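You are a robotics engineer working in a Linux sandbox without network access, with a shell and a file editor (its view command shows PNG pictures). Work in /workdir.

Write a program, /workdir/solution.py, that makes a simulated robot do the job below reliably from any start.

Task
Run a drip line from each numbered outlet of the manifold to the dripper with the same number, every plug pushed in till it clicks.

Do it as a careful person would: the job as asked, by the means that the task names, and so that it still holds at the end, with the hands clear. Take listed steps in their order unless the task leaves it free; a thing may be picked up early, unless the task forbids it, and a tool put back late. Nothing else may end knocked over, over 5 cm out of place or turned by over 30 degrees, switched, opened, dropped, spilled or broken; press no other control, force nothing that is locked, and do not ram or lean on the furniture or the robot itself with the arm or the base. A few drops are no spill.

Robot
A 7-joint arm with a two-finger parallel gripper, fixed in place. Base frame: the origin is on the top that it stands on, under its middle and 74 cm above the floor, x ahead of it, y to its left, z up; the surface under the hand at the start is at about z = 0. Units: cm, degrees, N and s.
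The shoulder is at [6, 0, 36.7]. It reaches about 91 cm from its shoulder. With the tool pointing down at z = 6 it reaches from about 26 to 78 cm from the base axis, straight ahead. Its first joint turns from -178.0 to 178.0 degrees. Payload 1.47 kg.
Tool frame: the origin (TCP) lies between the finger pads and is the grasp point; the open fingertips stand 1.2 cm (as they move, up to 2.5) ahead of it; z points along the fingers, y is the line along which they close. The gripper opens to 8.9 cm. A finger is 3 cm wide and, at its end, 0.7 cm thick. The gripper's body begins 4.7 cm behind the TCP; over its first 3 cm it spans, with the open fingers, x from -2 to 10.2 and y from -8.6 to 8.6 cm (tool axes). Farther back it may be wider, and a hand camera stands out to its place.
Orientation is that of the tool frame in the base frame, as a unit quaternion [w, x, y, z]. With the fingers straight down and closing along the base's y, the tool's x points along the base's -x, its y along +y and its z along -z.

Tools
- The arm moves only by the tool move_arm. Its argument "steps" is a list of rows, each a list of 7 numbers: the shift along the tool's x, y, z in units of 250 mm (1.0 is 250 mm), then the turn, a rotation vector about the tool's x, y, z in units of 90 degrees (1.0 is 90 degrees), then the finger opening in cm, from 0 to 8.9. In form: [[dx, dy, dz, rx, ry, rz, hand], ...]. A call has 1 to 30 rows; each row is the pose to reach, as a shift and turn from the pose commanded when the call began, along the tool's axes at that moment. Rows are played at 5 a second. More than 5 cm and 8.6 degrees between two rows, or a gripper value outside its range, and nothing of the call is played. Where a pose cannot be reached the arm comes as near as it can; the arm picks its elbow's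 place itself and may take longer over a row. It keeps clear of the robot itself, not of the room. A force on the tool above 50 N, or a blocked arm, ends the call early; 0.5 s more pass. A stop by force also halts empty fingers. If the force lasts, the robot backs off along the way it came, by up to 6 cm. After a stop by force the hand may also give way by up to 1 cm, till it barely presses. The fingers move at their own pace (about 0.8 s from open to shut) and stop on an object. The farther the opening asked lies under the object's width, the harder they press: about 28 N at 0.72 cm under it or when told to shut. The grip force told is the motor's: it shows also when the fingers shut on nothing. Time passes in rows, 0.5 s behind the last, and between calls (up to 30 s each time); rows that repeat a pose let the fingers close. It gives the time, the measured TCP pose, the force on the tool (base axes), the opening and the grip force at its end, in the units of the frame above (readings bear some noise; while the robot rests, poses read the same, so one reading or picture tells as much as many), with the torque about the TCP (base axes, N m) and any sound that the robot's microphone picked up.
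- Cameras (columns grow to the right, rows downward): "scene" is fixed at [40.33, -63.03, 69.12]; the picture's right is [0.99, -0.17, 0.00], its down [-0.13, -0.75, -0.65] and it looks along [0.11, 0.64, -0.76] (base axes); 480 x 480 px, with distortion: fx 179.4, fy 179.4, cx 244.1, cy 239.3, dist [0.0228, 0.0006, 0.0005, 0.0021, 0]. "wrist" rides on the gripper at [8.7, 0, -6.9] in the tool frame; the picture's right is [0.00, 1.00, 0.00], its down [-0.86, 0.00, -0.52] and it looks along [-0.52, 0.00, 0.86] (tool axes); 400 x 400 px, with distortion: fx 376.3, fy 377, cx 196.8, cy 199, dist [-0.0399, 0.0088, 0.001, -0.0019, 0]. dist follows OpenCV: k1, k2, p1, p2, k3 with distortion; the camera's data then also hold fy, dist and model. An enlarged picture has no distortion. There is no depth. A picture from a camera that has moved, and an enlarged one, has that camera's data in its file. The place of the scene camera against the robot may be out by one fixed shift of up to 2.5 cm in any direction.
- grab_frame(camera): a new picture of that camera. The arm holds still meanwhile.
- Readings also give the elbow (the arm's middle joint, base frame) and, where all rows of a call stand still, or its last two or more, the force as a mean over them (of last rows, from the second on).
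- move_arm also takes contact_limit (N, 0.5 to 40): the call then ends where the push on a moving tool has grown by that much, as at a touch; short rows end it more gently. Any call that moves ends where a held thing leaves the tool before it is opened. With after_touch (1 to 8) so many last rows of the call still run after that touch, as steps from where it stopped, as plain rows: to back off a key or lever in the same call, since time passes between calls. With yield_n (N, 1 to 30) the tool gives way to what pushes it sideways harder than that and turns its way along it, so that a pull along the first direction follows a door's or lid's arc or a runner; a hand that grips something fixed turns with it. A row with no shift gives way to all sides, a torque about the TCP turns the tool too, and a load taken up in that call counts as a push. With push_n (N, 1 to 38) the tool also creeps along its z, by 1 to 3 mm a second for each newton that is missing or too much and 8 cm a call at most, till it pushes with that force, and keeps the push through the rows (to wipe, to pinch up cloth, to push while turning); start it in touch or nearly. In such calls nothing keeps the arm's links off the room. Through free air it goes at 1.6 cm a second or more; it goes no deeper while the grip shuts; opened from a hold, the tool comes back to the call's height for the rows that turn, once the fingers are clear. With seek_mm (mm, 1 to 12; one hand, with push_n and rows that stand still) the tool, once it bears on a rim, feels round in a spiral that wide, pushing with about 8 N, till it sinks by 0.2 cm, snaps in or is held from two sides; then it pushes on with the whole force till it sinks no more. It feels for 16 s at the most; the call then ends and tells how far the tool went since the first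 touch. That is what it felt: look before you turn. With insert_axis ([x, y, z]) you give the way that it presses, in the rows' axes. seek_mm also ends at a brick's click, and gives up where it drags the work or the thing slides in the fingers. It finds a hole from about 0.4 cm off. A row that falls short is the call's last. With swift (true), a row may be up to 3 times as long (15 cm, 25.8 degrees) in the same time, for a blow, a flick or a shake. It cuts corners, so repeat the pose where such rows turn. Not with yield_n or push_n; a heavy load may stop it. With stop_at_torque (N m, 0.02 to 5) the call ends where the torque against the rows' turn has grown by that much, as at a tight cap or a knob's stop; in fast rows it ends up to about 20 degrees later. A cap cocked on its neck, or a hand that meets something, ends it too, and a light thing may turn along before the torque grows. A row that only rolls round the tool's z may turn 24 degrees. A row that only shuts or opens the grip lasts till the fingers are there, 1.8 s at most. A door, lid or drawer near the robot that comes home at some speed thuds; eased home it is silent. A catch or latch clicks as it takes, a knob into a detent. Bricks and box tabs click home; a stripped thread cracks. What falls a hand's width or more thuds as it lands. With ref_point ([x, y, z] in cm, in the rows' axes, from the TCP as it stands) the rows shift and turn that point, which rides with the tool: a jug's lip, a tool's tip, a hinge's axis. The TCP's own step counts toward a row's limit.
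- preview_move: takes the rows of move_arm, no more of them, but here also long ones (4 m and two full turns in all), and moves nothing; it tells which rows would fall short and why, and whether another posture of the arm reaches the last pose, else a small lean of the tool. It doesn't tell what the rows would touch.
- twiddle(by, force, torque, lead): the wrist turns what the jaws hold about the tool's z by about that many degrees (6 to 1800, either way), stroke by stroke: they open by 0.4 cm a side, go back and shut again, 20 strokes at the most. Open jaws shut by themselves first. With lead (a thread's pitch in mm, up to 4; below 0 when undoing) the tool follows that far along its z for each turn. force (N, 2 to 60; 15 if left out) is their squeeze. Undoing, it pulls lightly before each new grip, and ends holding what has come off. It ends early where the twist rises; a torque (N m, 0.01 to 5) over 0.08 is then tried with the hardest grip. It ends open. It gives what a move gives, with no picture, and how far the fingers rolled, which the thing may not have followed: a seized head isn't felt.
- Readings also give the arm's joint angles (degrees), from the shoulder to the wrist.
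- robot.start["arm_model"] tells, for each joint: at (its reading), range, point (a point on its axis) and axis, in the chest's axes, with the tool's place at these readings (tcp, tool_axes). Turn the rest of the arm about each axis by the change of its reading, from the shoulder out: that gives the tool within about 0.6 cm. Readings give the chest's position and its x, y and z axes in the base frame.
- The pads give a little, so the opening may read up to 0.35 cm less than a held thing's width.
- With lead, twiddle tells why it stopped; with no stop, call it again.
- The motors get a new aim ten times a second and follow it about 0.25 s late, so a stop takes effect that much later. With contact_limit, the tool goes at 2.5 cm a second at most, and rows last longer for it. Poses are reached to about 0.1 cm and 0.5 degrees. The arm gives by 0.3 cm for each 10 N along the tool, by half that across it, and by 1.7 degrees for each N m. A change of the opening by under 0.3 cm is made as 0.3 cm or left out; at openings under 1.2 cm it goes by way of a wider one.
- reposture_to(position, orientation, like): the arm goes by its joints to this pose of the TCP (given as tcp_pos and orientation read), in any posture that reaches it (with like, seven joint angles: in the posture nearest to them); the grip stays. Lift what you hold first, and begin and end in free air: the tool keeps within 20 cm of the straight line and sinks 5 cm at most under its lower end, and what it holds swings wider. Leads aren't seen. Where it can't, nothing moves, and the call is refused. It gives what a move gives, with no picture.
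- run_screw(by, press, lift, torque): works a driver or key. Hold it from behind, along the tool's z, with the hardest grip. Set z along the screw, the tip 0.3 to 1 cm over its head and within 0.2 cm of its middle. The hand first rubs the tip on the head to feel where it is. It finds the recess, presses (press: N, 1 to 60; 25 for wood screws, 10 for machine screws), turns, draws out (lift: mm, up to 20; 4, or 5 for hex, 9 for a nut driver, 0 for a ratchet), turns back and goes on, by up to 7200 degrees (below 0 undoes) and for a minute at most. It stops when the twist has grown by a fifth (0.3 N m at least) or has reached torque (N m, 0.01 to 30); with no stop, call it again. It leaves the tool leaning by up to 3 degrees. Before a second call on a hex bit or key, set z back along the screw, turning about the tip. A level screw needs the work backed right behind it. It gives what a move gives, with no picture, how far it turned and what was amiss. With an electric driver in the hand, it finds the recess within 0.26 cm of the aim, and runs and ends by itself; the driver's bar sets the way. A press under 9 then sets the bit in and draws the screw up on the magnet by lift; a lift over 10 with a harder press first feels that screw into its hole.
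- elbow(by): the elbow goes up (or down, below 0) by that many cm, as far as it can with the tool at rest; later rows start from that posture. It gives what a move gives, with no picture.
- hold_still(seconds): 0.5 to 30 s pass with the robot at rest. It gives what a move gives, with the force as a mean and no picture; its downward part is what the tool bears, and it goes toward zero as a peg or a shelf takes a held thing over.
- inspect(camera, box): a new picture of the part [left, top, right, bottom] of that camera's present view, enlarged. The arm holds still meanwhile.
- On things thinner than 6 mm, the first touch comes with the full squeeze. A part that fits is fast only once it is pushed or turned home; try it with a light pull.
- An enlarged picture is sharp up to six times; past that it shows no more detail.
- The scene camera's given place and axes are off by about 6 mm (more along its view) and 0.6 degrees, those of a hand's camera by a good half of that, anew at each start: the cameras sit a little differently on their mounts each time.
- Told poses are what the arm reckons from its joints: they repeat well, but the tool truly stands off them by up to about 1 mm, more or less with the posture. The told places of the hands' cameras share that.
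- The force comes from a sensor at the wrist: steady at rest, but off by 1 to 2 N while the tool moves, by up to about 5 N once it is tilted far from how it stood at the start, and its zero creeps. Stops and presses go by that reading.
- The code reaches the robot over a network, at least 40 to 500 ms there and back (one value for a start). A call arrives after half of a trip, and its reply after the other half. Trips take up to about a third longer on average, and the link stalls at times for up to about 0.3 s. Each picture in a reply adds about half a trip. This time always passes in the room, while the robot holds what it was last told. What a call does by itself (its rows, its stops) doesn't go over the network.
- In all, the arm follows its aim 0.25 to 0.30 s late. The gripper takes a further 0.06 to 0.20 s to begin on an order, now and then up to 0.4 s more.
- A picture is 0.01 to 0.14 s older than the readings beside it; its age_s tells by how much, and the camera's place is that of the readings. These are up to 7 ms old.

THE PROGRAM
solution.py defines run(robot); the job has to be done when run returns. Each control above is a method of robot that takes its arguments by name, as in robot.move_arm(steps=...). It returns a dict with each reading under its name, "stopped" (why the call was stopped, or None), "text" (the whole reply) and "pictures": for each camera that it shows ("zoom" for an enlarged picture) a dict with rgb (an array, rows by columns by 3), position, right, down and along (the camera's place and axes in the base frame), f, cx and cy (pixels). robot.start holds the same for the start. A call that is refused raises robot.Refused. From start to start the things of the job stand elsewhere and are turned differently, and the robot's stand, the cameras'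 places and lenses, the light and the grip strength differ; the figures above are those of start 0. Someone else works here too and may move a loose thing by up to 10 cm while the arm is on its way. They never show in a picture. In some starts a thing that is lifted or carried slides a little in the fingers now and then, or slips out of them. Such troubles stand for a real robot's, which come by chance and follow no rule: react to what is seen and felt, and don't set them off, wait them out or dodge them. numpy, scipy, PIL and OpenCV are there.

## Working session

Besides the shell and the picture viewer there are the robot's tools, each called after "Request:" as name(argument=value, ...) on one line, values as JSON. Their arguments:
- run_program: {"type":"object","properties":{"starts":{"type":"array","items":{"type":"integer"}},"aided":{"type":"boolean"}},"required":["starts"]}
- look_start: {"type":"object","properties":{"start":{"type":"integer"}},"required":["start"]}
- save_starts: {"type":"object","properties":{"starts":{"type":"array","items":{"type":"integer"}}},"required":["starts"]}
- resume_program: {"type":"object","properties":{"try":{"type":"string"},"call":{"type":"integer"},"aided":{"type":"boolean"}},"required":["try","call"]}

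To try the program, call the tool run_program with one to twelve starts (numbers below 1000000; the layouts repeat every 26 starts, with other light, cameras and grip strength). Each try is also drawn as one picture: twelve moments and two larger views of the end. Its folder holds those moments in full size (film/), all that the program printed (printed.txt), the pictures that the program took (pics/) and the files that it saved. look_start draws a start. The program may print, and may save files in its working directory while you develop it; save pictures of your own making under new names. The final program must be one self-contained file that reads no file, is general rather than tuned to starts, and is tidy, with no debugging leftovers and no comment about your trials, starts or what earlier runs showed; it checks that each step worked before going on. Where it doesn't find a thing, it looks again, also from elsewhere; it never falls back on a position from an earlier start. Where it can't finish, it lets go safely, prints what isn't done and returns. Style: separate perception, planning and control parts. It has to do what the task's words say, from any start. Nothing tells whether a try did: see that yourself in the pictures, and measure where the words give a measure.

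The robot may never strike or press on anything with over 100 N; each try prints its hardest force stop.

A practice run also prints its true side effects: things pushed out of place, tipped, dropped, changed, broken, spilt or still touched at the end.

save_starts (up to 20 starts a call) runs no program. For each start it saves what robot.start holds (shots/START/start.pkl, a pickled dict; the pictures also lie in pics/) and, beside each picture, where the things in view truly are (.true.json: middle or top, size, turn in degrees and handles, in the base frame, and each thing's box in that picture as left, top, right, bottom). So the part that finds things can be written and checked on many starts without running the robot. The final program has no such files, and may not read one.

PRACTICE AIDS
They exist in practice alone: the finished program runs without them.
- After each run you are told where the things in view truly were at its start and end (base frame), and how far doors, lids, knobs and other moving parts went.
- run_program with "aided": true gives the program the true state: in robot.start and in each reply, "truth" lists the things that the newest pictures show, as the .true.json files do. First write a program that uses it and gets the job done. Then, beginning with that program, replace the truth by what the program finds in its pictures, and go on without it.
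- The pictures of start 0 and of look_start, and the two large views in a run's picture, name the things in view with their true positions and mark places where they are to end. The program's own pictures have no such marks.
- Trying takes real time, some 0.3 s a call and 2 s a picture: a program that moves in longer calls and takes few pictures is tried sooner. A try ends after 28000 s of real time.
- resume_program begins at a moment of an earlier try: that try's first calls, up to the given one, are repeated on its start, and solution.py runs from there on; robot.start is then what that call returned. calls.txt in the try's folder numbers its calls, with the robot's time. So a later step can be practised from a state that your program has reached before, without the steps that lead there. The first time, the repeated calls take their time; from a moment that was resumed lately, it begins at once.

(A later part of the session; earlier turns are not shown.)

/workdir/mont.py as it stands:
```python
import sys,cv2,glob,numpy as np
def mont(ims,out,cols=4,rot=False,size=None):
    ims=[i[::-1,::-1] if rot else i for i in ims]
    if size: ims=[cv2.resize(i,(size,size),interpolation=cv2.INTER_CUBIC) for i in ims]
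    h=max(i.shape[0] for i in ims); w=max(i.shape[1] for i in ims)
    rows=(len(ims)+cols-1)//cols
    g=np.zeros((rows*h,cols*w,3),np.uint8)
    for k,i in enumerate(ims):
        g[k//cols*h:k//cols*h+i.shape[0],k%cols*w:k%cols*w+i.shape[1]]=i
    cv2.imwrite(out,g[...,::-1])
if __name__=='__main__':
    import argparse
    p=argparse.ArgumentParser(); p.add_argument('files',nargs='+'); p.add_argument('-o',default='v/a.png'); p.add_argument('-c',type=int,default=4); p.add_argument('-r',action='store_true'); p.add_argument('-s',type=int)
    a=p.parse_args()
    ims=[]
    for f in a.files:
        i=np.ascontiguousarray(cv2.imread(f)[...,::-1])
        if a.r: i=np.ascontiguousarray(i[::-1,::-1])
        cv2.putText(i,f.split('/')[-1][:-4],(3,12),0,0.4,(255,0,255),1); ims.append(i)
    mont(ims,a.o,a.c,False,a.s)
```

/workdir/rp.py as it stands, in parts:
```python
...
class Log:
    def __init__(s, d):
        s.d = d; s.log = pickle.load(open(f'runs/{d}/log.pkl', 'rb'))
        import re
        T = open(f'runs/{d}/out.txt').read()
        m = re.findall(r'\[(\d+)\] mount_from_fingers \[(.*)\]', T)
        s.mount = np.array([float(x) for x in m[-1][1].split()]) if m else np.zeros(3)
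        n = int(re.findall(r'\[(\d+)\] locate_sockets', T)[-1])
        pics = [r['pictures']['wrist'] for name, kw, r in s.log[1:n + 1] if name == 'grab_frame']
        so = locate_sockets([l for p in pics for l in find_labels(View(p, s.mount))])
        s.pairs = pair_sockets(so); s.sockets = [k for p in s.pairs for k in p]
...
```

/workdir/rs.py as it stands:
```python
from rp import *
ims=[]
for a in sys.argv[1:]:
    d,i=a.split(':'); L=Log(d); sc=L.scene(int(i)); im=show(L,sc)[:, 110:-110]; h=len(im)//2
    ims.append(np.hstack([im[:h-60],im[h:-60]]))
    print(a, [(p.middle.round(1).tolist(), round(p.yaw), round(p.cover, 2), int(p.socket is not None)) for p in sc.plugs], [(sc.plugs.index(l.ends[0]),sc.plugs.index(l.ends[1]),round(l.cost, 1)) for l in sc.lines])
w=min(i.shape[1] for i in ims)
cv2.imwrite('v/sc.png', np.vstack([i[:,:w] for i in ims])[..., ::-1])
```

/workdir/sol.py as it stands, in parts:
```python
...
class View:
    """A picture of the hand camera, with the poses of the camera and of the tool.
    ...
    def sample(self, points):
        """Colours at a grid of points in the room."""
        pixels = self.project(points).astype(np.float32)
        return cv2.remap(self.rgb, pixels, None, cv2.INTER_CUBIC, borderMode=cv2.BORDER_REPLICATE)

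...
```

View /workdir/v/sc.png

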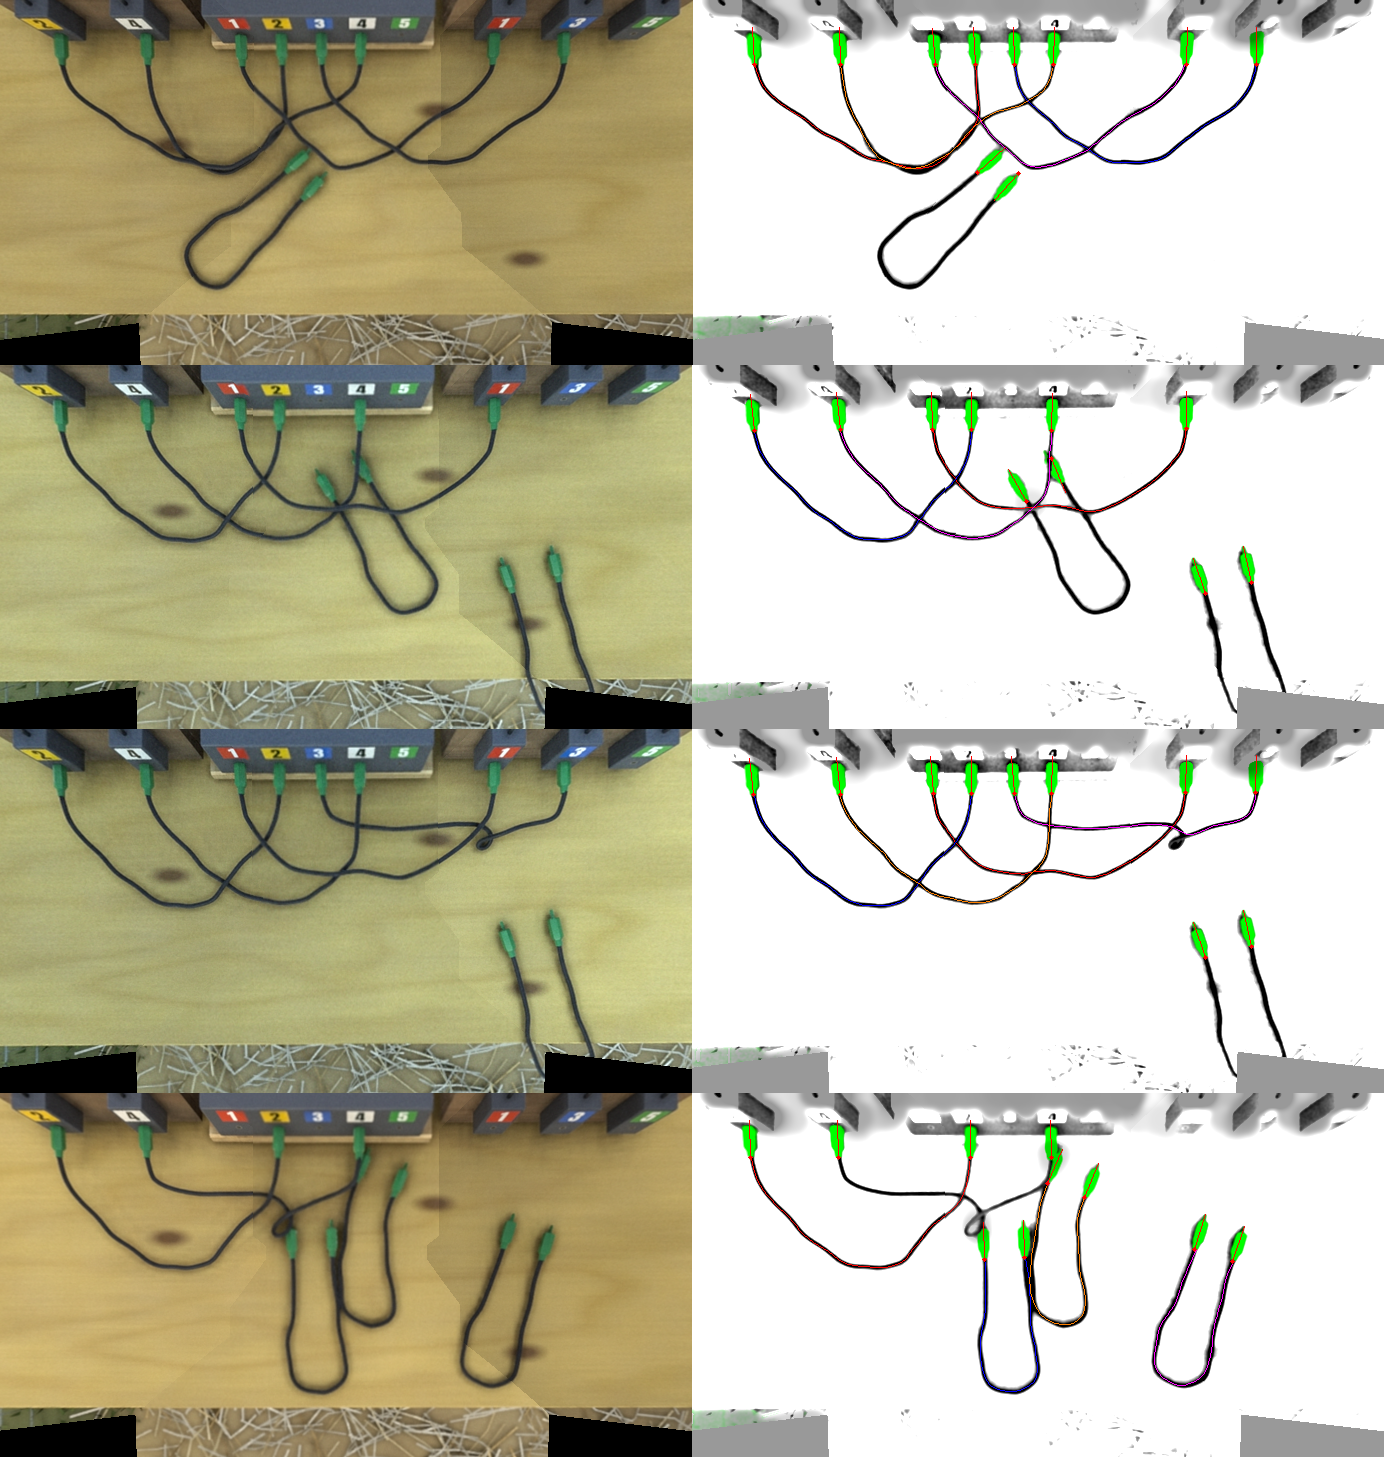

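```bash
cd /workdir && cat > lg.py <<'EOF'
import pickle,sys,numpy as np
from scipy.spatial.transform import Rotation as R
np.set_printoptions(precision=1,suppress=True,linewidth=200)
l=pickle.load(open(f'runs/{sys.argv[1]}/log.pkl','rb'))
for i in range(int(sys.argv[2]),int(sys.argv[3])+1):
    n,kw,r=l[i]
    if 'tcp_pos' in r:
        w,x,y,z=r['orientation']; A=R.from_quat([x,y,z,w]).as_matrix()
        print(i,n[:4],len(kw.get('steps',[])),r['time_s'],r['tcp_pos'],'yaw %.0f'%np.degrees(np.arctan2(A[1,0],A[0,0])),A[:,2],'F',r['contact_force'],'gap',r['finger_gap'],'J',np.round(r['joint angles']).astype(int),(r['stopped'] or '')[:200 if 'blocked' in (r['stopped'] or '') else 30],r.get('heard',''))
    else: print(i,n)
EOF
python3 lg.py 016_start4 292 304; python3 lg.py 016_start14 150 162; grep -B6 -A2 "free air" runs/016_start[0-9]*/out.txt | cut -c1-200 | grep -v start4/
```

```text
292 repo 0 507.2 [37.12, 31.54, 18.75] yaw -34 [ 0.2 -0.2 -1. ] F [0.0, 0.1, -0.3] gap 8.85 J [ 62   8 -11 134 -25  39 105]  
293 inspect
294 move 5 509.2 [42.22, 27.93, 9.0] yaw -34 [-0. -0. -1.] F [-0.2, 0.5, -0.4] gap 1.59 J [ 43  24  -5 131   4  26  69]  
295 move 14 512.7 [42.23, 27.92, 2.54] yaw -34 [-0. -0. -1.] F [0.4, 0.6, -0.1] gap 1.59 J [ 41  35  -3 129   6  17  68]  
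296 move 1 513.8 [42.22, 27.91, 2.54] yaw -34 [ 0.  0. -1.] F [0.2, 0.3, -0.4] gap 0.48 J [ 41  35  -3 129   6  16  67]  
297 move 5 518.5 [44.41, 26.21, 8.54] yaw -34 [-0. -0. -1.] F [-3.0, 3.7, -1.6] gap 0.48 J [ 39  26  -5 129   5  26  65] stopped in row 4: the force on 
298 move 11 521.4 [44.45, 26.21, 3.15] yaw -34 [-0. -0. -1.] F [-2.5, 3.2, 0.9] gap 0.48 J [ 38  34  -3 127   6  19  64]  
299 move 1 522.9 [44.26, 25.94, 3.05] yaw -35 [-0. -0. -1.] F [-5.6, -1.1, 1.3] gap 4.47 J [ 38  34  -3 127   6  19  64]  
300 move 7 525.0 [43.85, 25.84, 10.35] yaw -34 [-0. -0. -1.] F [-10.8, -1.0, -6.4] gap 4.35 J [ 39  22  -5 130   5  29  65]  
301 move 3 526.8 [39.86, 23.31, 14.73] yaw -33 [-0.1 -0.1 -1. ] F [-4.8, -0.3, -7.3] gap 8.67 J [ 40  14  -6 132   2  45  66] stopped in row 3: the arm was blocked; the commanded pose is now the measured one 
302 move 2 527.9 [38.68, 23.15, 17.26] yaw -33 [-0.2 -0.1 -1. ] F [-14.4, 2.8, -24.3] gap 8.49 J [ 40  10  -5 131   1  52  66]  
303 repo 0 529.5 [46.76, 32.85, 41.18] yaw -13 [ 0.4  0.4 -0.8] F [-1.1, 0.4, -0.8] gap 8.85 J [ 36 -14   2 134  10  24  38]  
304 inspect
150 repo 0 251.9 [45.08, -32.54, 18.7] yaw -28 [ 0.3 -0.1 -1. ] F [0.0, 0.3, 0.1] gap 8.85 J [-26  12 -13 134  19  18 -28]  
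151 inspect
152 move 5 254.0 [50.67, -35.63, 9.02] yaw -28 [ 0. -0. -1.] F [-0.1, 0.4, 0.2] gap 1.56 J [-26  40 -14 103  14  38 -20]  
153 move 14 257.6 [50.67, -35.58, 2.68] yaw -28 [ 0. -0. -1.] F [-0.2, 0.4, 0.0] gap 1.56 J [-26  48 -13 101  18  32 -22]  
154 move 1 258.9 [50.66, -35.57, 2.68] yaw -28 [ 0. -0. -1.] F [-0.1, 0.4, 0.0] gap 0.53 J [-26  48 -13 101  18  32 -22]  
155 move 4 263.1 [55.96, -40.01, 3.47] yaw -28 [-0. -0. -1.] F [-2.5, 0.6, 0.5] gap 0.53 J [-29  58 -13  80  16  44 -20]  
156 move 1 264.0 [55.98, -40.02, 3.09] yaw -28 [ 0. -0. -1.] F [-2.3, 0.4, 0.5] gap 0.53 J [-29  59 -13  79  16  44 -20]  
157 move 1 265.6 [56.06, -40.03, 3.09] yaw -28 [ 0. -0. -1.] F [-0.3, 0.2, 0.1] gap 4.41 J [-29  59 -13  79  16  44 -20]  
158 move 7 267.7 [56.19, -39.98, 11.0] yaw -28 [-0.  0. -1.] F [-0.9, 0.5, -0.8] gap 4.41 J [-28  50 -14  81  14  51 -19]  
159 move 3 269.6 [56.25, -39.97, 18.48] yaw -28 [-0.  0. -1.] F [0.0, 0.3, -0.2] gap 8.85 J [-27  43 -16  80  12  59 -18]  
160 repo 0 272.0 [46.73, -12.14, 41.1] yaw -13 [ 0.4  0.4 -0.8] F [-0.1, 0.3, 0.3] gap 8.85 J [  0 -22 -29 131  28  60 -34]  
161 inspect
162 move 5 274.1 [46.77, -16.92, 39.9] yaw -0 [ 0.4  0.  -0.9] F [0.0, 0.4, 0.3] gap 8.85 J [ -8 -25 -17 137   5  43 -28]  
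--
runs/016_start9/out.txt-   [249] seat_depth 1.17
runs/016_start9/out.txt-   [257] read_scene ('t=517', 10, [4.2, 3.3, 6.7, 0.7, 3.6], [9.4, 9.4, 6.2, 6.2, 10.4, 10.4, 10.4])
runs/016_start9/out.txt-   [257] plan_drag Drag(place=array([39.25, 46.58]), yaw=-26.445634043246592, move=array([ 3.96, -5.77]), turn=0.0, lift=6.0, cost=np.float64(8.15))
runs/016_start9/out.txt-   [259] tube_grasp (array([39.25, 46.58,  2.59]), 0.0)
runs/016_start9/out.txt-   [262] take (array([39.25, 46.58,  2.59]), 1.6, 0.0, 'short', 0.0, 0.47)
runs/016_start9/out.txt-   [267] STOP stopped in row 3: the arm was blocked; the co [39.89, 38.82, 14.96] [-4.6, -1.3, -5.3]
runs/016_start9/out.txt:Setback: the arm was stopped in free air.
runs/016_start9/out.txt-   [274] read_scene ('t=555', 10, [4.1, 3.3, 8.1, 1.0, 2.6], [12.5, 12.5, 5.2, 5.2, 0.4, 10.5, 10.5])
runs/016_start9/out.txt-   [280] read_scene ('t=568', 10, [4.0, 6.1, 7.4, 3.5, 2.4], [12.6, 12.6, 7.5, 7.5, 1.2, 12.7, 12.7])
```

```bash
cd /workdir && python3 rs.py 016_start14:149 016_start14:165 016_start4:291 016_start0:329
```

```text
016_start14:149 [([31.2, -42.1], 0, 0.92, 1), ([31.2, -52.9], 1, 0.91, 1), ([31.3, -25.3], 0, 0.91, 1), ([43.7, -18.7], 2, 0.92, 0), ([34.6, -14.8], -22, 0.92, 0), ([38.1, -27.5], -40, 0.91, 0), ([44.3, 8.2], -18, 0.89, 0), ([42.9, 3.4], -18, 0.88, 0), ([44.0, -23.7], 2, 0.88, 0), ([36.5, -10.2], -22, 0.87, 0)] [(0, 5, 3.7), (1, 2, 6.5), (8, 3, 4.9), (9, 4, 4.6), (7, 6, 3.3)]
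016_start14:165 [([31.2, -42.2], -1, 0.92, 1), ([31.2, -52.9], 1, 0.91, 1), ([31.3, -25.3], -1, 0.91, 1), ([43.7, -18.7], 3, 0.94, 0), ([34.6, -14.8], -21, 0.9, 0), ([43.1, 3.4], -17, 0.89, 0), ([44.6, 8.2], -18, 0.88, 0), ([44.0, -23.7], 2, 0.87, 0), ([36.5, -10.2], -22, 0.86, 0), ([38.2, -49.7], 39, 0.84, 0)] [(0, 9, 6.9), (1, 2, 6.4), (7, 3, 4.9), (8, 4, 5.3), (5, 6, 3.2)]
016_start4:291 [([30.7, -8.6], 6, 0.93, 1), ([30.8, 19.0], 5, 0.95, 1), ([30.7, 24.0], 1, 0.95, 1), ([30.8, 14.1], 6, 0.94, 1), ([30.7, 45.7], -3, 0.94, 1), ([30.7, 2.3], 2, 0.95, 1), ([30.9, 29.0], -1, 0.96, 1), ([36.9, 32.2], -40, 0.94, 0), ([42.1, 41.0], -56, 0.93, 0), ([34.4, 27.7], -39, 0.65, 0)] [(1, 0, 6.9), (2, 7, 6.7), (4, 3, 12.2), (5, 6, 0.3), (8, 9, 7.1)]
016_start0:329 [([31.4, -25.3], 5, 0.91, 1), ([31.2, 6.5], 0, 0.93, 1), ([31.5, -47.8], 5, 0.92, 1), ([31.3, -20.3], -1, 0.92, 1), ([31.3, -15.2], 1, 0.92, 1), ([31.4, -36.9], 6, 0.93, 1), ([31.3, -10.3], -1, 0.94, 1), ([50.5, 14.2], 13, 0.93, 0), ([52.0, 8.2], 19, 0.92, 0), ([34.8, -9.8], -6, 0.47, 0)] [(0, 1, 6.5), (2, 3, 3.5), (9, 4, 5.3), (6, 5, 5.3)]
```

View /workdir/v/sc.png

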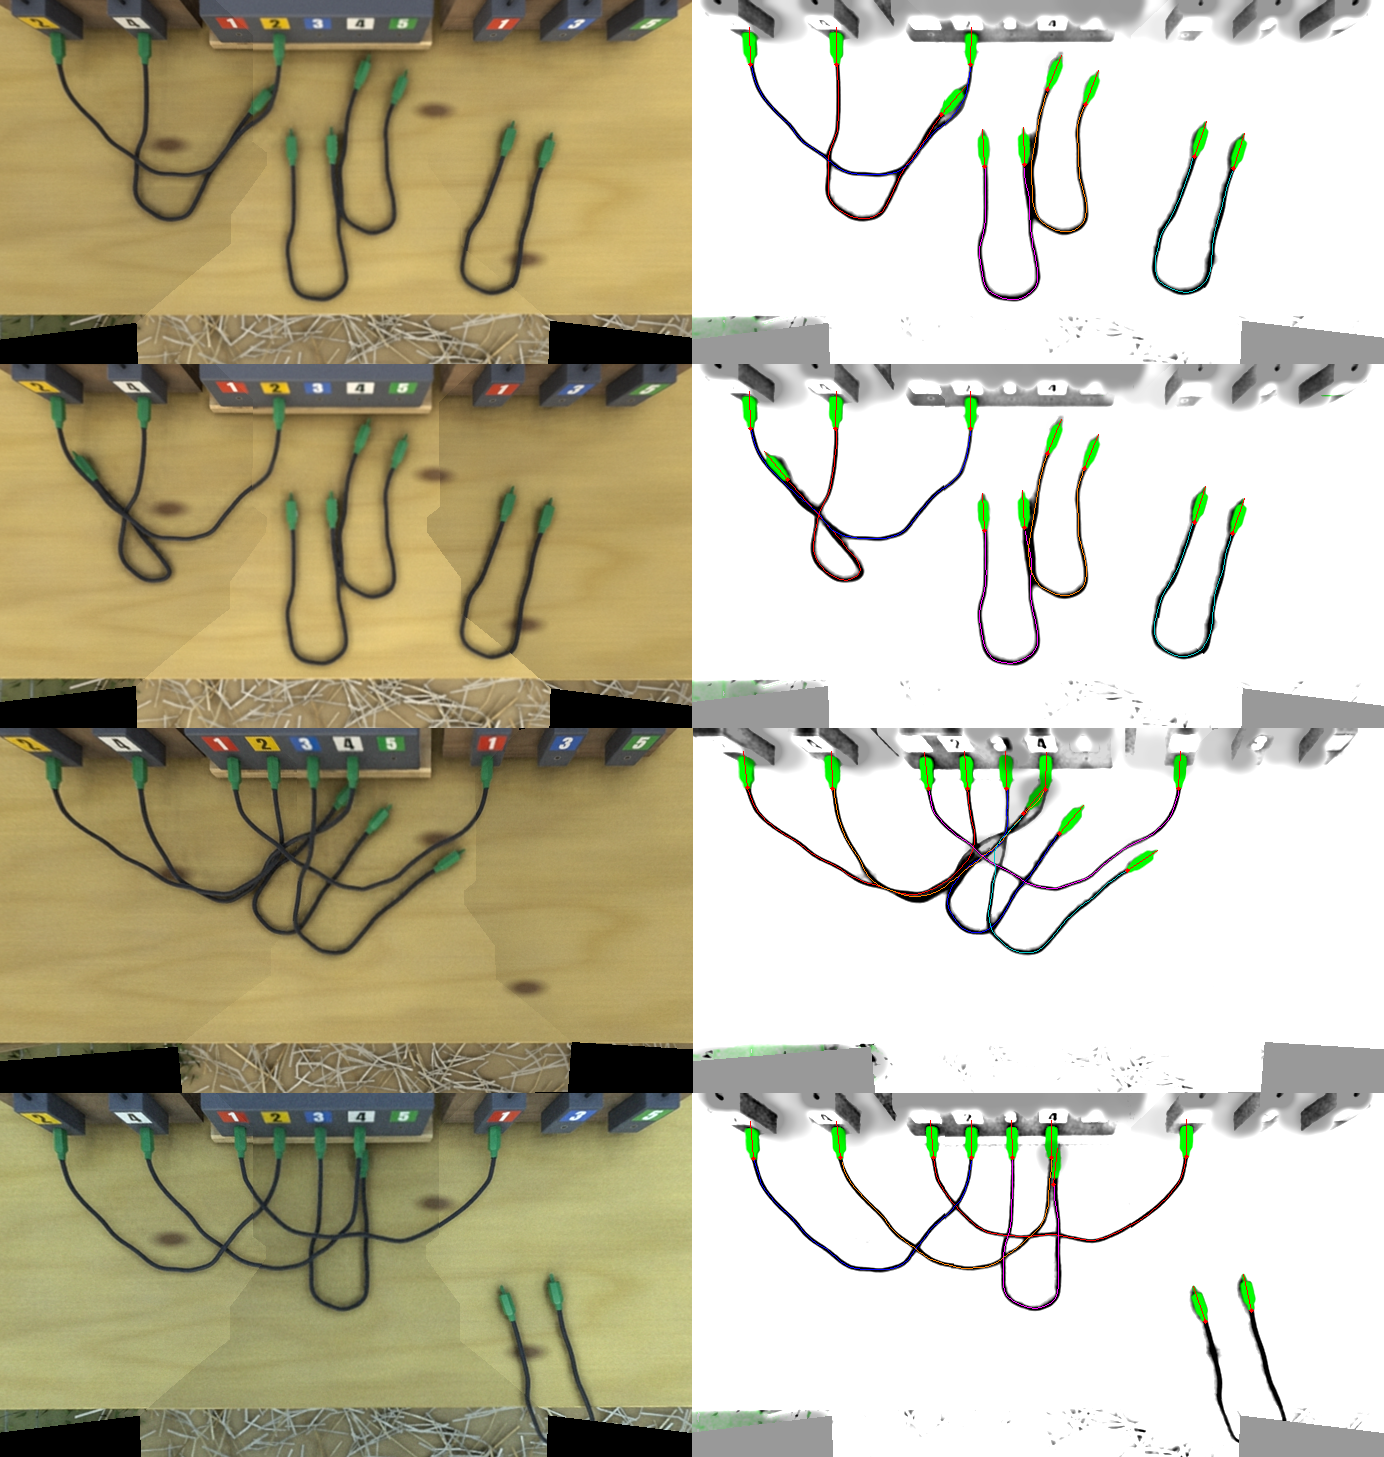

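```bash
cd /workdir && cat > t4.py <<'EOF'
from rp import *
import json
ims=[]
for s in range(26):
    st=pickle.load(open(f'shots/{s}/start.pkl','rb')); p=st['pictures']['scene']
    v=View(p,np.zeros(3))
    x=np.arange(15,80,0.4); y=np.arange(-95,95,0.4)
    grid=np.stack(np.broadcast_arrays(x[:,None],y[None,:],0.0),-1)
    im=np.clip(v.sample(grid),0,255).astype(np.uint8).copy()
    for yy in range(-80,81,20): cv2.putText(im,str(yy),(int((yy+95)/0.4)-8,158),0,0.35,(255,0,0),1)
    cv2.putText(im,str(s),(2,14),0,0.5,(255,0,255),2); ims.append(im)
mont(ims,'v/a.png',4)
EOF
python3 t4.py
```

```text
(no output)
```

View /workdir/v/a.png

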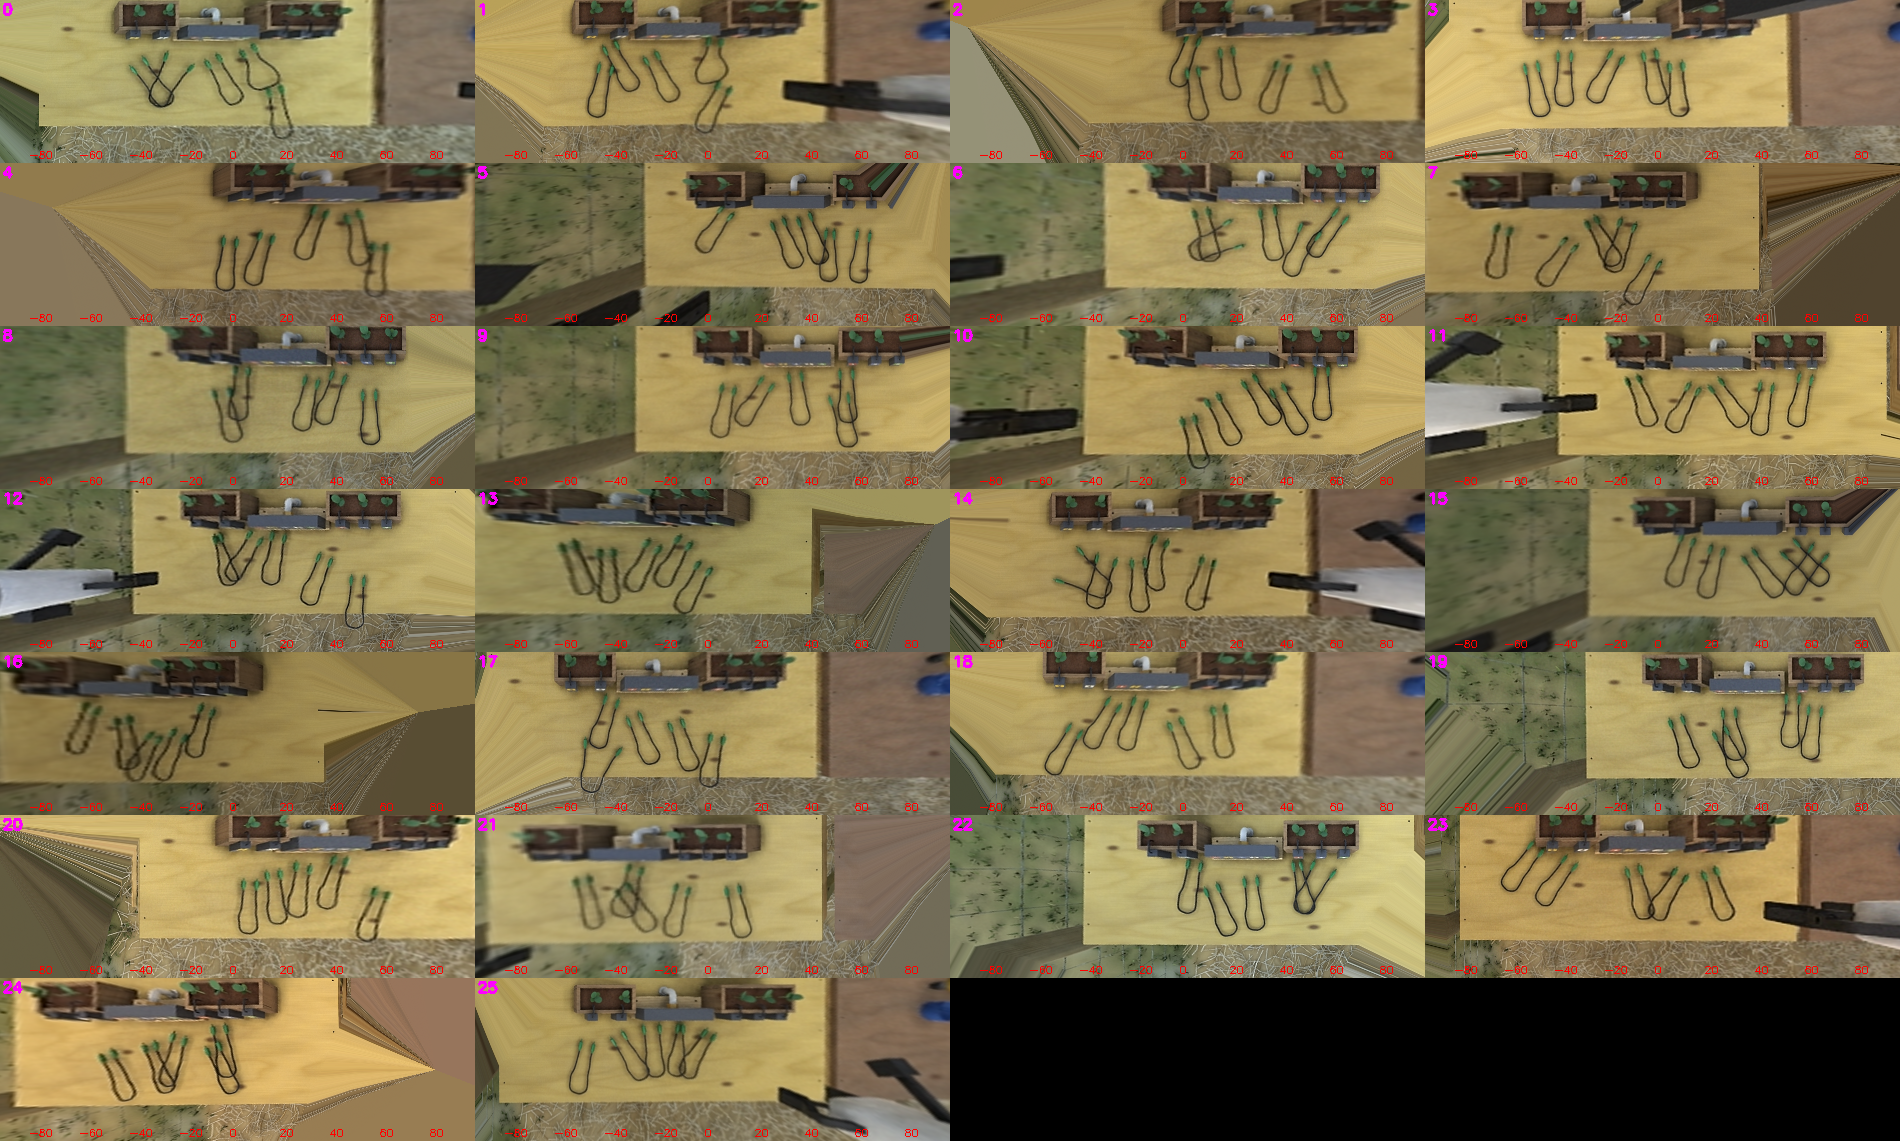

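```bash
cd /workdir && wc -l src/*.py && cat src/a_head.py src/b_sockets.py
```

```text
  148 src/a_head.py
  180 src/b_sockets.py
  166 src/c_table.py
  175 src/d_trace.py
  112 src/e_close.py
  322 src/f_plan.py
  280 src/g_control.py
  197 src/h_job.py
 1580 total
"""Run a drip line from each outlet of the manifold to the dripper with the same number.

The hand camera reads the numbered sockets once. Then, plug by plug, the program maps the table,
follows the lines, takes a plug, lines it up with its hole and pushes until it clicks.
Lengths are in cm, angles in degrees and forces in N, all in the base frame unless told otherwise.
"""
from dataclasses import dataclass
from itertools import combinations, product

import cv2
import numpy as np
from scipy.optimize import least_squares
from scipy.spatial import cKDTree
from scipy.spatial.transform import Rotation

# ======================================================================================
# Dimensions of the robot and of the parts
# ======================================================================================

SHOULDER = np.array([6.0, 0.0, 36.7])
ARM_LENGTH = 64.9                   # shoulder to wrist centre, stretched
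WRIST_BACK, WRIST_SIDE = 24.7, 7.6  # wrist centre from the TCP: against the tool's z, and across it
WIDE_OPEN = 8.9
FINGER_REACH = 2.53                 # fingertips ahead of the TCP at small openings
FINGER_WIDTH = 3.0
FINGER_THICKNESS = 0.8
CAMERA_PLACE = np.array([8.7, 0.0, -7.0])   # tool frame
CAMERA_TILT = 31.14                 # between the camera's axis and the tool's z
CAMERA_AXES = Rotation.from_euler("YZ", [-CAMERA_TILT, 90], degrees=True).as_matrix()
FINGER_CORNER = (0.32, 0.13)        # slopes to the side and down beyond which wide open fingers show
MARK_GAP = 6.0                      # opening at which the fingertips serve as calibration marks
MARK = np.array([1.59, 3.75, 1.93])         # outer fingertip corner at that opening, tool frame

PLUG_LENGTH = 4.6
PLUG_RADIUS = 0.7
PLUG_PROFILE = ((-2.3, 0.14), (-1.35, 0.2), (-1.3, 0.6), (1.1, 0.65), (1.15, 0.45), (2.3, 0.38))
SEATED_DEPTH = 1.05                 # middle of a clicked plug in front of the socket's face
TIP_RADIUS = 0.16
TAIL_MARK = 0.22                    # over the axis, where the tube is seen to leave the plug
TUBE_RADIUS = 0.28
TUBE_LENGTH = 38.0                  # between the tails of a line's two plugs
LABEL_WIDTH = 2.85
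HOLE_BELOW_LABEL = 2.68
HOLE_RADIUS = 0.27
UP = np.array([0.0, 0.0, 1.0])


# ======================================================================================
# Geometry
# ======================================================================================

def unit(v):
    return v / np.linalg.norm(v, axis=-1, keepdims=True)


def heading(yaw):
    """The level unit vector at this angle from the base's x."""
    return np.array([np.cos(np.radians(yaw)), np.sin(np.radians(yaw)), 0.0])


def yaw_of(v):
    return float(np.degrees(np.arctan2(v[1], v[0])))


def wrap(angle):
    return (angle + 180.0) % 360.0 - 180.0


def turn_vector(matrix):
    return Rotation.from_matrix(matrix).as_rotvec(degrees=True)


def turn_matrix(vector):
    return Rotation.from_rotvec(vector, degrees=True).as_matrix()


def tool_axes(yaw, pitch=0.0, roll=0.0):
    """Fingers down and the tool's x along yaw; pitch leans the fingers to -x, roll to its left."""
    lean = Rotation.from_euler("ZXY", [yaw, roll, pitch], degrees=True).as_matrix()
    return lean @ np.diag([1.0, -1.0, -1.0])


class View:
    """A picture of the hand camera, with the poses of the camera and of the tool.

    mount is how far the camera truly sits from its told place, in the tool frame.
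    """

    def __init__(self, picture, mount):
        self.rgb = np.asarray(picture["rgb"], np.float32)
        u, _, vt = np.linalg.svd(np.array([picture["right"], picture["down"], picture["along"]]).T)
        self.axes = u @ vt
        self.tool = self.axes @ CAMERA_AXES.T
        self.tcp = np.asarray(picture["position"], float) - self.tool @ CAMERA_PLACE
        self.origin = self.from_tool(CAMERA_PLACE + mount)
        self.focal = np.array([picture["f"], picture.get("fy") or picture["f"]], float)
        self.centre = np.array([picture["cx"], picture["cy"]], float)
        dist = picture.get("dist")
        self.dist = np.zeros(5) if dist is None else np.asarray(dist, float)

    def from_tool(self, points):
        return self.tcp + points @ self.tool.T

    def project(self, points):
        local = (np.asarray(points, float) - self.origin) @ self.axes
        x, y = (np.clip(local[..., k] / np.maximum(local[..., 2], 1e-3), -2, 2) for k in (0, 1))
        k1, k2, p1, p2 = self.dist[:4]
        r2 = x * x + y * y
        radial = 1 + k1 * r2 + k2 * r2 * r2
        bent = np.stack([x * radial + 2 * p1 * x * y + p2 * (r2 + 2 * x * x),
                         y * radial + 2 * p2 * x * y + p1 * (r2 + 2 * y * y)], -1)
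        return bent * self.focal + self.centre

    def ray(self, pixels):
        pixels = np.asarray(pixels, float)
        matrix = np.array([[self.focal[0], 0, self.centre[0]], [0, self.focal[1], self.centre[1]], [0, 0, 1]])
        flat = cv2.undistortPoints(pixels.reshape(-1, 1, 2), matrix, self.dist).reshape(-1, 2)
        return unit(np.c_[flat, np.ones(len(flat))] @ self.axes.T).reshape(pixels.shape[:-1] + (3,))

    def on_plane(self, pixels, point, normal):
        ray = self.ray(pixels)
        return self.origin + ray * (((point - self.origin) @ normal) / (ray @ normal))[..., None]

    def sample(self, points):
        """Colours at a grid of points in the room."""
        pixels = self.project(points).astype(np.float32)
        return cv2.remap(self.rgb, pixels, None, cv2.INTER_CUBIC, borderMode=cv2.BORDER_REPLICATE)

    def margin(self, points):
        """How many pixels the points lie inside the picture, and outside the wide open fingers."""
        pixels = self.project(points)
        inside = np.minimum(pixels, np.array(self.rgb.shape[1::-1]) - 1 - pixels).min(-1)
        x, y = np.moveaxis((pixels - self.centre) / self.focal, -1, 0)
        return np.minimum(inside, self.focal[0] * np.maximum(FINGER_CORNER[0] - np.abs(x), FINGER_CORNER[1] - y))


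def meet(origins, rays):
    """The point nearest to all the rays."""
    across = np.eye(3) - rays[:, :, None] * rays[:, None, :]
    return np.linalg.solve(across.sum(0), np.einsum("nij,nj->i", across, origins))


def patch_grid(centre, right, up, half_width, half_height, step):
    """Points of a flat patch, laid out as the pixels of a picture."""
    across = np.arange(-half_width, half_width + step / 2, step)
    down = np.arange(half_height, -half_height - step / 2, -step)
    return centre + across[None, :, None] * right + down[:, None, None] * up


# ======================================================================================
# Perception: the hand camera's mount
# ======================================================================================

def fingertip_template(side, whole, zoom):
    """Edge filter for a fingertip's outline: all of it, or only its outer corner."""
    v, u = np.mgrid[-5 * zoom:28 * zoom + 1, -36 * zoom:36 * zoom + 1] / zoom
    inward = -side * u
    depth = np.minimum(v, (inward + 0.42 * v) / np.hypot(1, 0.42))
    if whole:
        depth = np.minimum(depth, 25 + 0.15 * v - inward)
    soft, band = (1.5, 4.0) if whole else (0.5, 2.0)
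    weight = -np.clip(depth / soft, -1, 1) * np.exp(-(depth / band) ** 2) * (v < 24) * (whole | (inward < 14))
    return (weight / np.where(weight > 0, weight[weight > 0].sum(), -weight[weight < 0].sum())).astype(np.float32)


def find_fingertip(brightness, side, guess):
    """Pixel of a fingertip's outer corner, and the contrast of its edges."""
    zoom = 4
    padded = np.pad(brightness, 70, mode="edge")
    left, top = int(guess[0]) - 62, int(guess[1]) - 35
    window = padded[top + 70:top + 165, left + 70:left + 194]
    window = cv2.resize(window, None, fx=zoom, fy=zoom, interpolation=cv2.INTER_CUBIC)
    rough = cv2.matchTemplate(window, fingertip_template(side, True, zoom), cv2.TM_CCORR)
    near = cv2.circle(np.zeros(rough.shape, np.uint8), cv2.minMaxLoc(rough)[3], 3 * zoom, 1, -1)
    fine = cv2.matchTemplate(window, fingertip_template(side, False, zoom), cv2.TM_CCORR)
    _, contrast, _, best = cv2.minMaxLoc(fine, near)
    return np.array([left + 36, top + 5]) + (np.array(best) + 0.5) / zoom - 0.5, contrast


def mount_from_fingers(views):
    """The camera's true place against that of the views, from the fingertips at MARK_GAP, or None.

    The views differ only in their background, so their brightest pixels show the bare fingers.
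    """
    view = views[-1]
    brightness = np.max([v.rgb[..., 0] / np.median(v.rgb[..., 0]) for v in views], axis=0)
    marks = view.from_tool(np.array([MARK * [1, side, 1] for side in (-1, 1)]))
    found = [find_fingertip(brightness, side, guess) for side, guess in zip((-1, 1), view.project(marks))]
    pixels = np.array([pixel for pixel, _ in found])
    if min(contrast for _, contrast in found) < 0.25 or abs(pixels[0, 1] - pixels[1, 1]) > 4:
        return None
    return (meet(marks, view.ray(pixels)) - view.origin) @ view.tool


# ======================================================================================
# Perception: numbered sockets
# ======================================================================================

LABEL_COLOURS = {
    "red": lambda r, g, b: r - g,
    "yellow": lambda r, g, b: np.minimum(r, g) - b,
    "blue": lambda r, g, b: b - r,
    "green": lambda r, g, b: 1.5 * (g - np.maximum(r, b)),
    "white": lambda r, g, b: np.minimum(np.minimum(r, g), b) - 70,
}


@dataclass
class Sighting:
    """One label in one picture."""
    colour: str
    origin: np.ndarray
    ray: np.ndarray
    place: np.ndarray       # rough, from the label's apparent size
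    digit: np.ndarray       # the squared-up digit, zero mean and unit norm
    quality: float


@dataclass(eq=False)
class Socket:
    colour: str
    digit: np.ndarray
    hole: np.ndarray
    normal: np.ndarray      # out of the face
    filled: bool = False
    clicked: bool = False
    pushes: int = 0         # on the plug that is in it

    def out(self, distance):
        return self.hole + distance * self.normal

    def empty(self):
        self.filled, self.clicked, self.pushes = False, False, 0


def read_label(view, colour, contour):
    """A Sighting if the outline is that of an upright label with a digit on a dark face."""
    hull = cv2.convexHull(contour)[:, 0]
    if not 200 < cv2.contourArea(hull) < 4000 or hull.min() < 3 or hull.max() > len(view.rgb) - 4:
        return None
    rays = view.ray(hull)
    if rays[:, 0].max() > -0.2:
        return None
    slopes = rays[:, 1:] / -rays[:, :1]
    distance = LABEL_WIDTH / np.ptp(slopes[:, 0])
    moments = cv2.moments((slopes * distance).astype(np.float32))
    height = np.ptp(slopes[:, 1]) * distance
    fill = moments["m00"] / (LABEL_WIDTH * height)
    offset = np.array([-distance, moments["m10"] / moments["m00"], moments["m01"] / moments["m00"]])
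    place = view.origin + offset
    if fill < 0.92 or not 0.7 < height / LABEL_WIDTH < 1.05 or not 3.5 < place[2] < 12:
        return None
    strength = LABEL_COLOURS[colour]
    inside = view.sample(patch_grid(place, heading(90), UP, 1.0, 0.95, 0.1))
    face = view.sample(patch_grid(place - 1.85 * UP, heading(90), UP, 0.8, 0.2, 0.1)).mean((0, 1))
    paper = np.median(inside[:, [0, 1, -2, -1]], axis=(0, 1))
    ink = strength(*inside.transpose(2, 0, 1))
    right_colour = strength(*paper) >= max(other(*paper) for other in LABEL_COLOURS.values())
    grey_face = strength(*face) < 0.45 * strength(*paper) and np.ptp(face) < 0.45 * face.max()
    if not (right_colour and grey_face and 0.1 < np.mean(ink < 0.55 * strength(*paper)) < 0.6):
        return None
    digit = ink - ink.mean()
    return Sighting(colour, view.origin, unit(offset), place, digit / np.linalg.norm(digit), fill)


def find_labels(view):
    """All labels in a picture taken from the front."""
    zoom = 3
    smooth = cv2.resize(cv2.GaussianBlur(view.rgb, (0, 0), 0.6), None, fx=zoom, fy=zoom, interpolation=cv2.INTER_CUBIC)
    found = []
    for colour, strength in LABEL_COLOURS.items():
        level = strength(*smooth.transpose(2, 0, 1))
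        for threshold in (30, 45, 60, 80, 100, 125):
            contours, _ = cv2.findContours((level > threshold).astype(np.uint8), cv2.RETR_EXTERNAL, cv2.CHAIN_APPROX_SIMPLE)
            outlines = [((c + 0.5) / zoom - 0.5).astype(np.float32) for c in contours if len(c) > 12]
            found += filter(None, (read_label(view, colour, outline) for outline in outlines))
    labels = []
    for sighting in sorted(found, key=lambda s: -s.quality):
        if all(np.linalg.norm(sighting.ray - other.ray) > 0.04 for other in labels):
            labels.append(sighting)
    return labels


def locate_sockets(sightings):
    """Sockets, ordered along y, from labels that were seen from at least two places."""
    groups = []
    for sighting in sorted(sightings, key=lambda s: -s.quality):
        for group in groups:
            if group[0].colour == sighting.colour and np.linalg.norm(group[0].place - sighting.place) < 6:
                group.append(sighting)
                break
        else:
            groups.append([sighting])
    sockets = []
    for group in groups:
        origins, rays = np.array([s.origin for s in group]), np.array([s.ray for s in group])
        if (rays @ rays.T).min() < np.cos(np.radians(8)):
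            hole = meet(origins, rays) - HOLE_BELOW_LABEL * UP
            digit = np.mean([s.digit for s in group], axis=0)
            sockets.append(Socket(group[0].colour, digit / np.linalg.norm(digit), hole, heading(0)))
    if len(sockets) > 2:
        straighten_row(sockets)
    return sorted(sockets, key=lambda s: s.hole[1])


def straighten_row(sockets):
    """Give the sockets the direction of their row, and smooth those that lie in it."""
    holes = np.array([s.hole for s in sockets])
    slope = np.median([(a[0] - b[0]) / (a[1] - b[1]) for a, b in combinations(holes, 2) if abs(a[1] - b[1]) > 2])
    normal = unit(np.array([1.0, -slope, 0.0]))
    depth, height = np.median(holes @ normal), np.median(holes[:, 2])
    for socket in sockets:
        socket.normal = normal
        off = (socket.hole @ normal - depth) * normal + (socket.hole[2] - height) * UP
        if np.linalg.norm(off) < 0.8:
            socket.hole = socket.hole - off


def pair_sockets(sockets):
    """Pairs of sockets whose labels bear the same digit on the same colour."""
    likeness = [(np.sum(a.digit * b.digit), a, b) for a, b in combinations(sockets, 2) if a.colour == b.colour]
    pairs, used = [], set()
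    for score, a, b in sorted(likeness, key=lambda item: -item[0]):
        if score > 0.5 and a not in used and b not in used:
            pairs.append((a, b))
            used |= {a, b}
    return pairs
```

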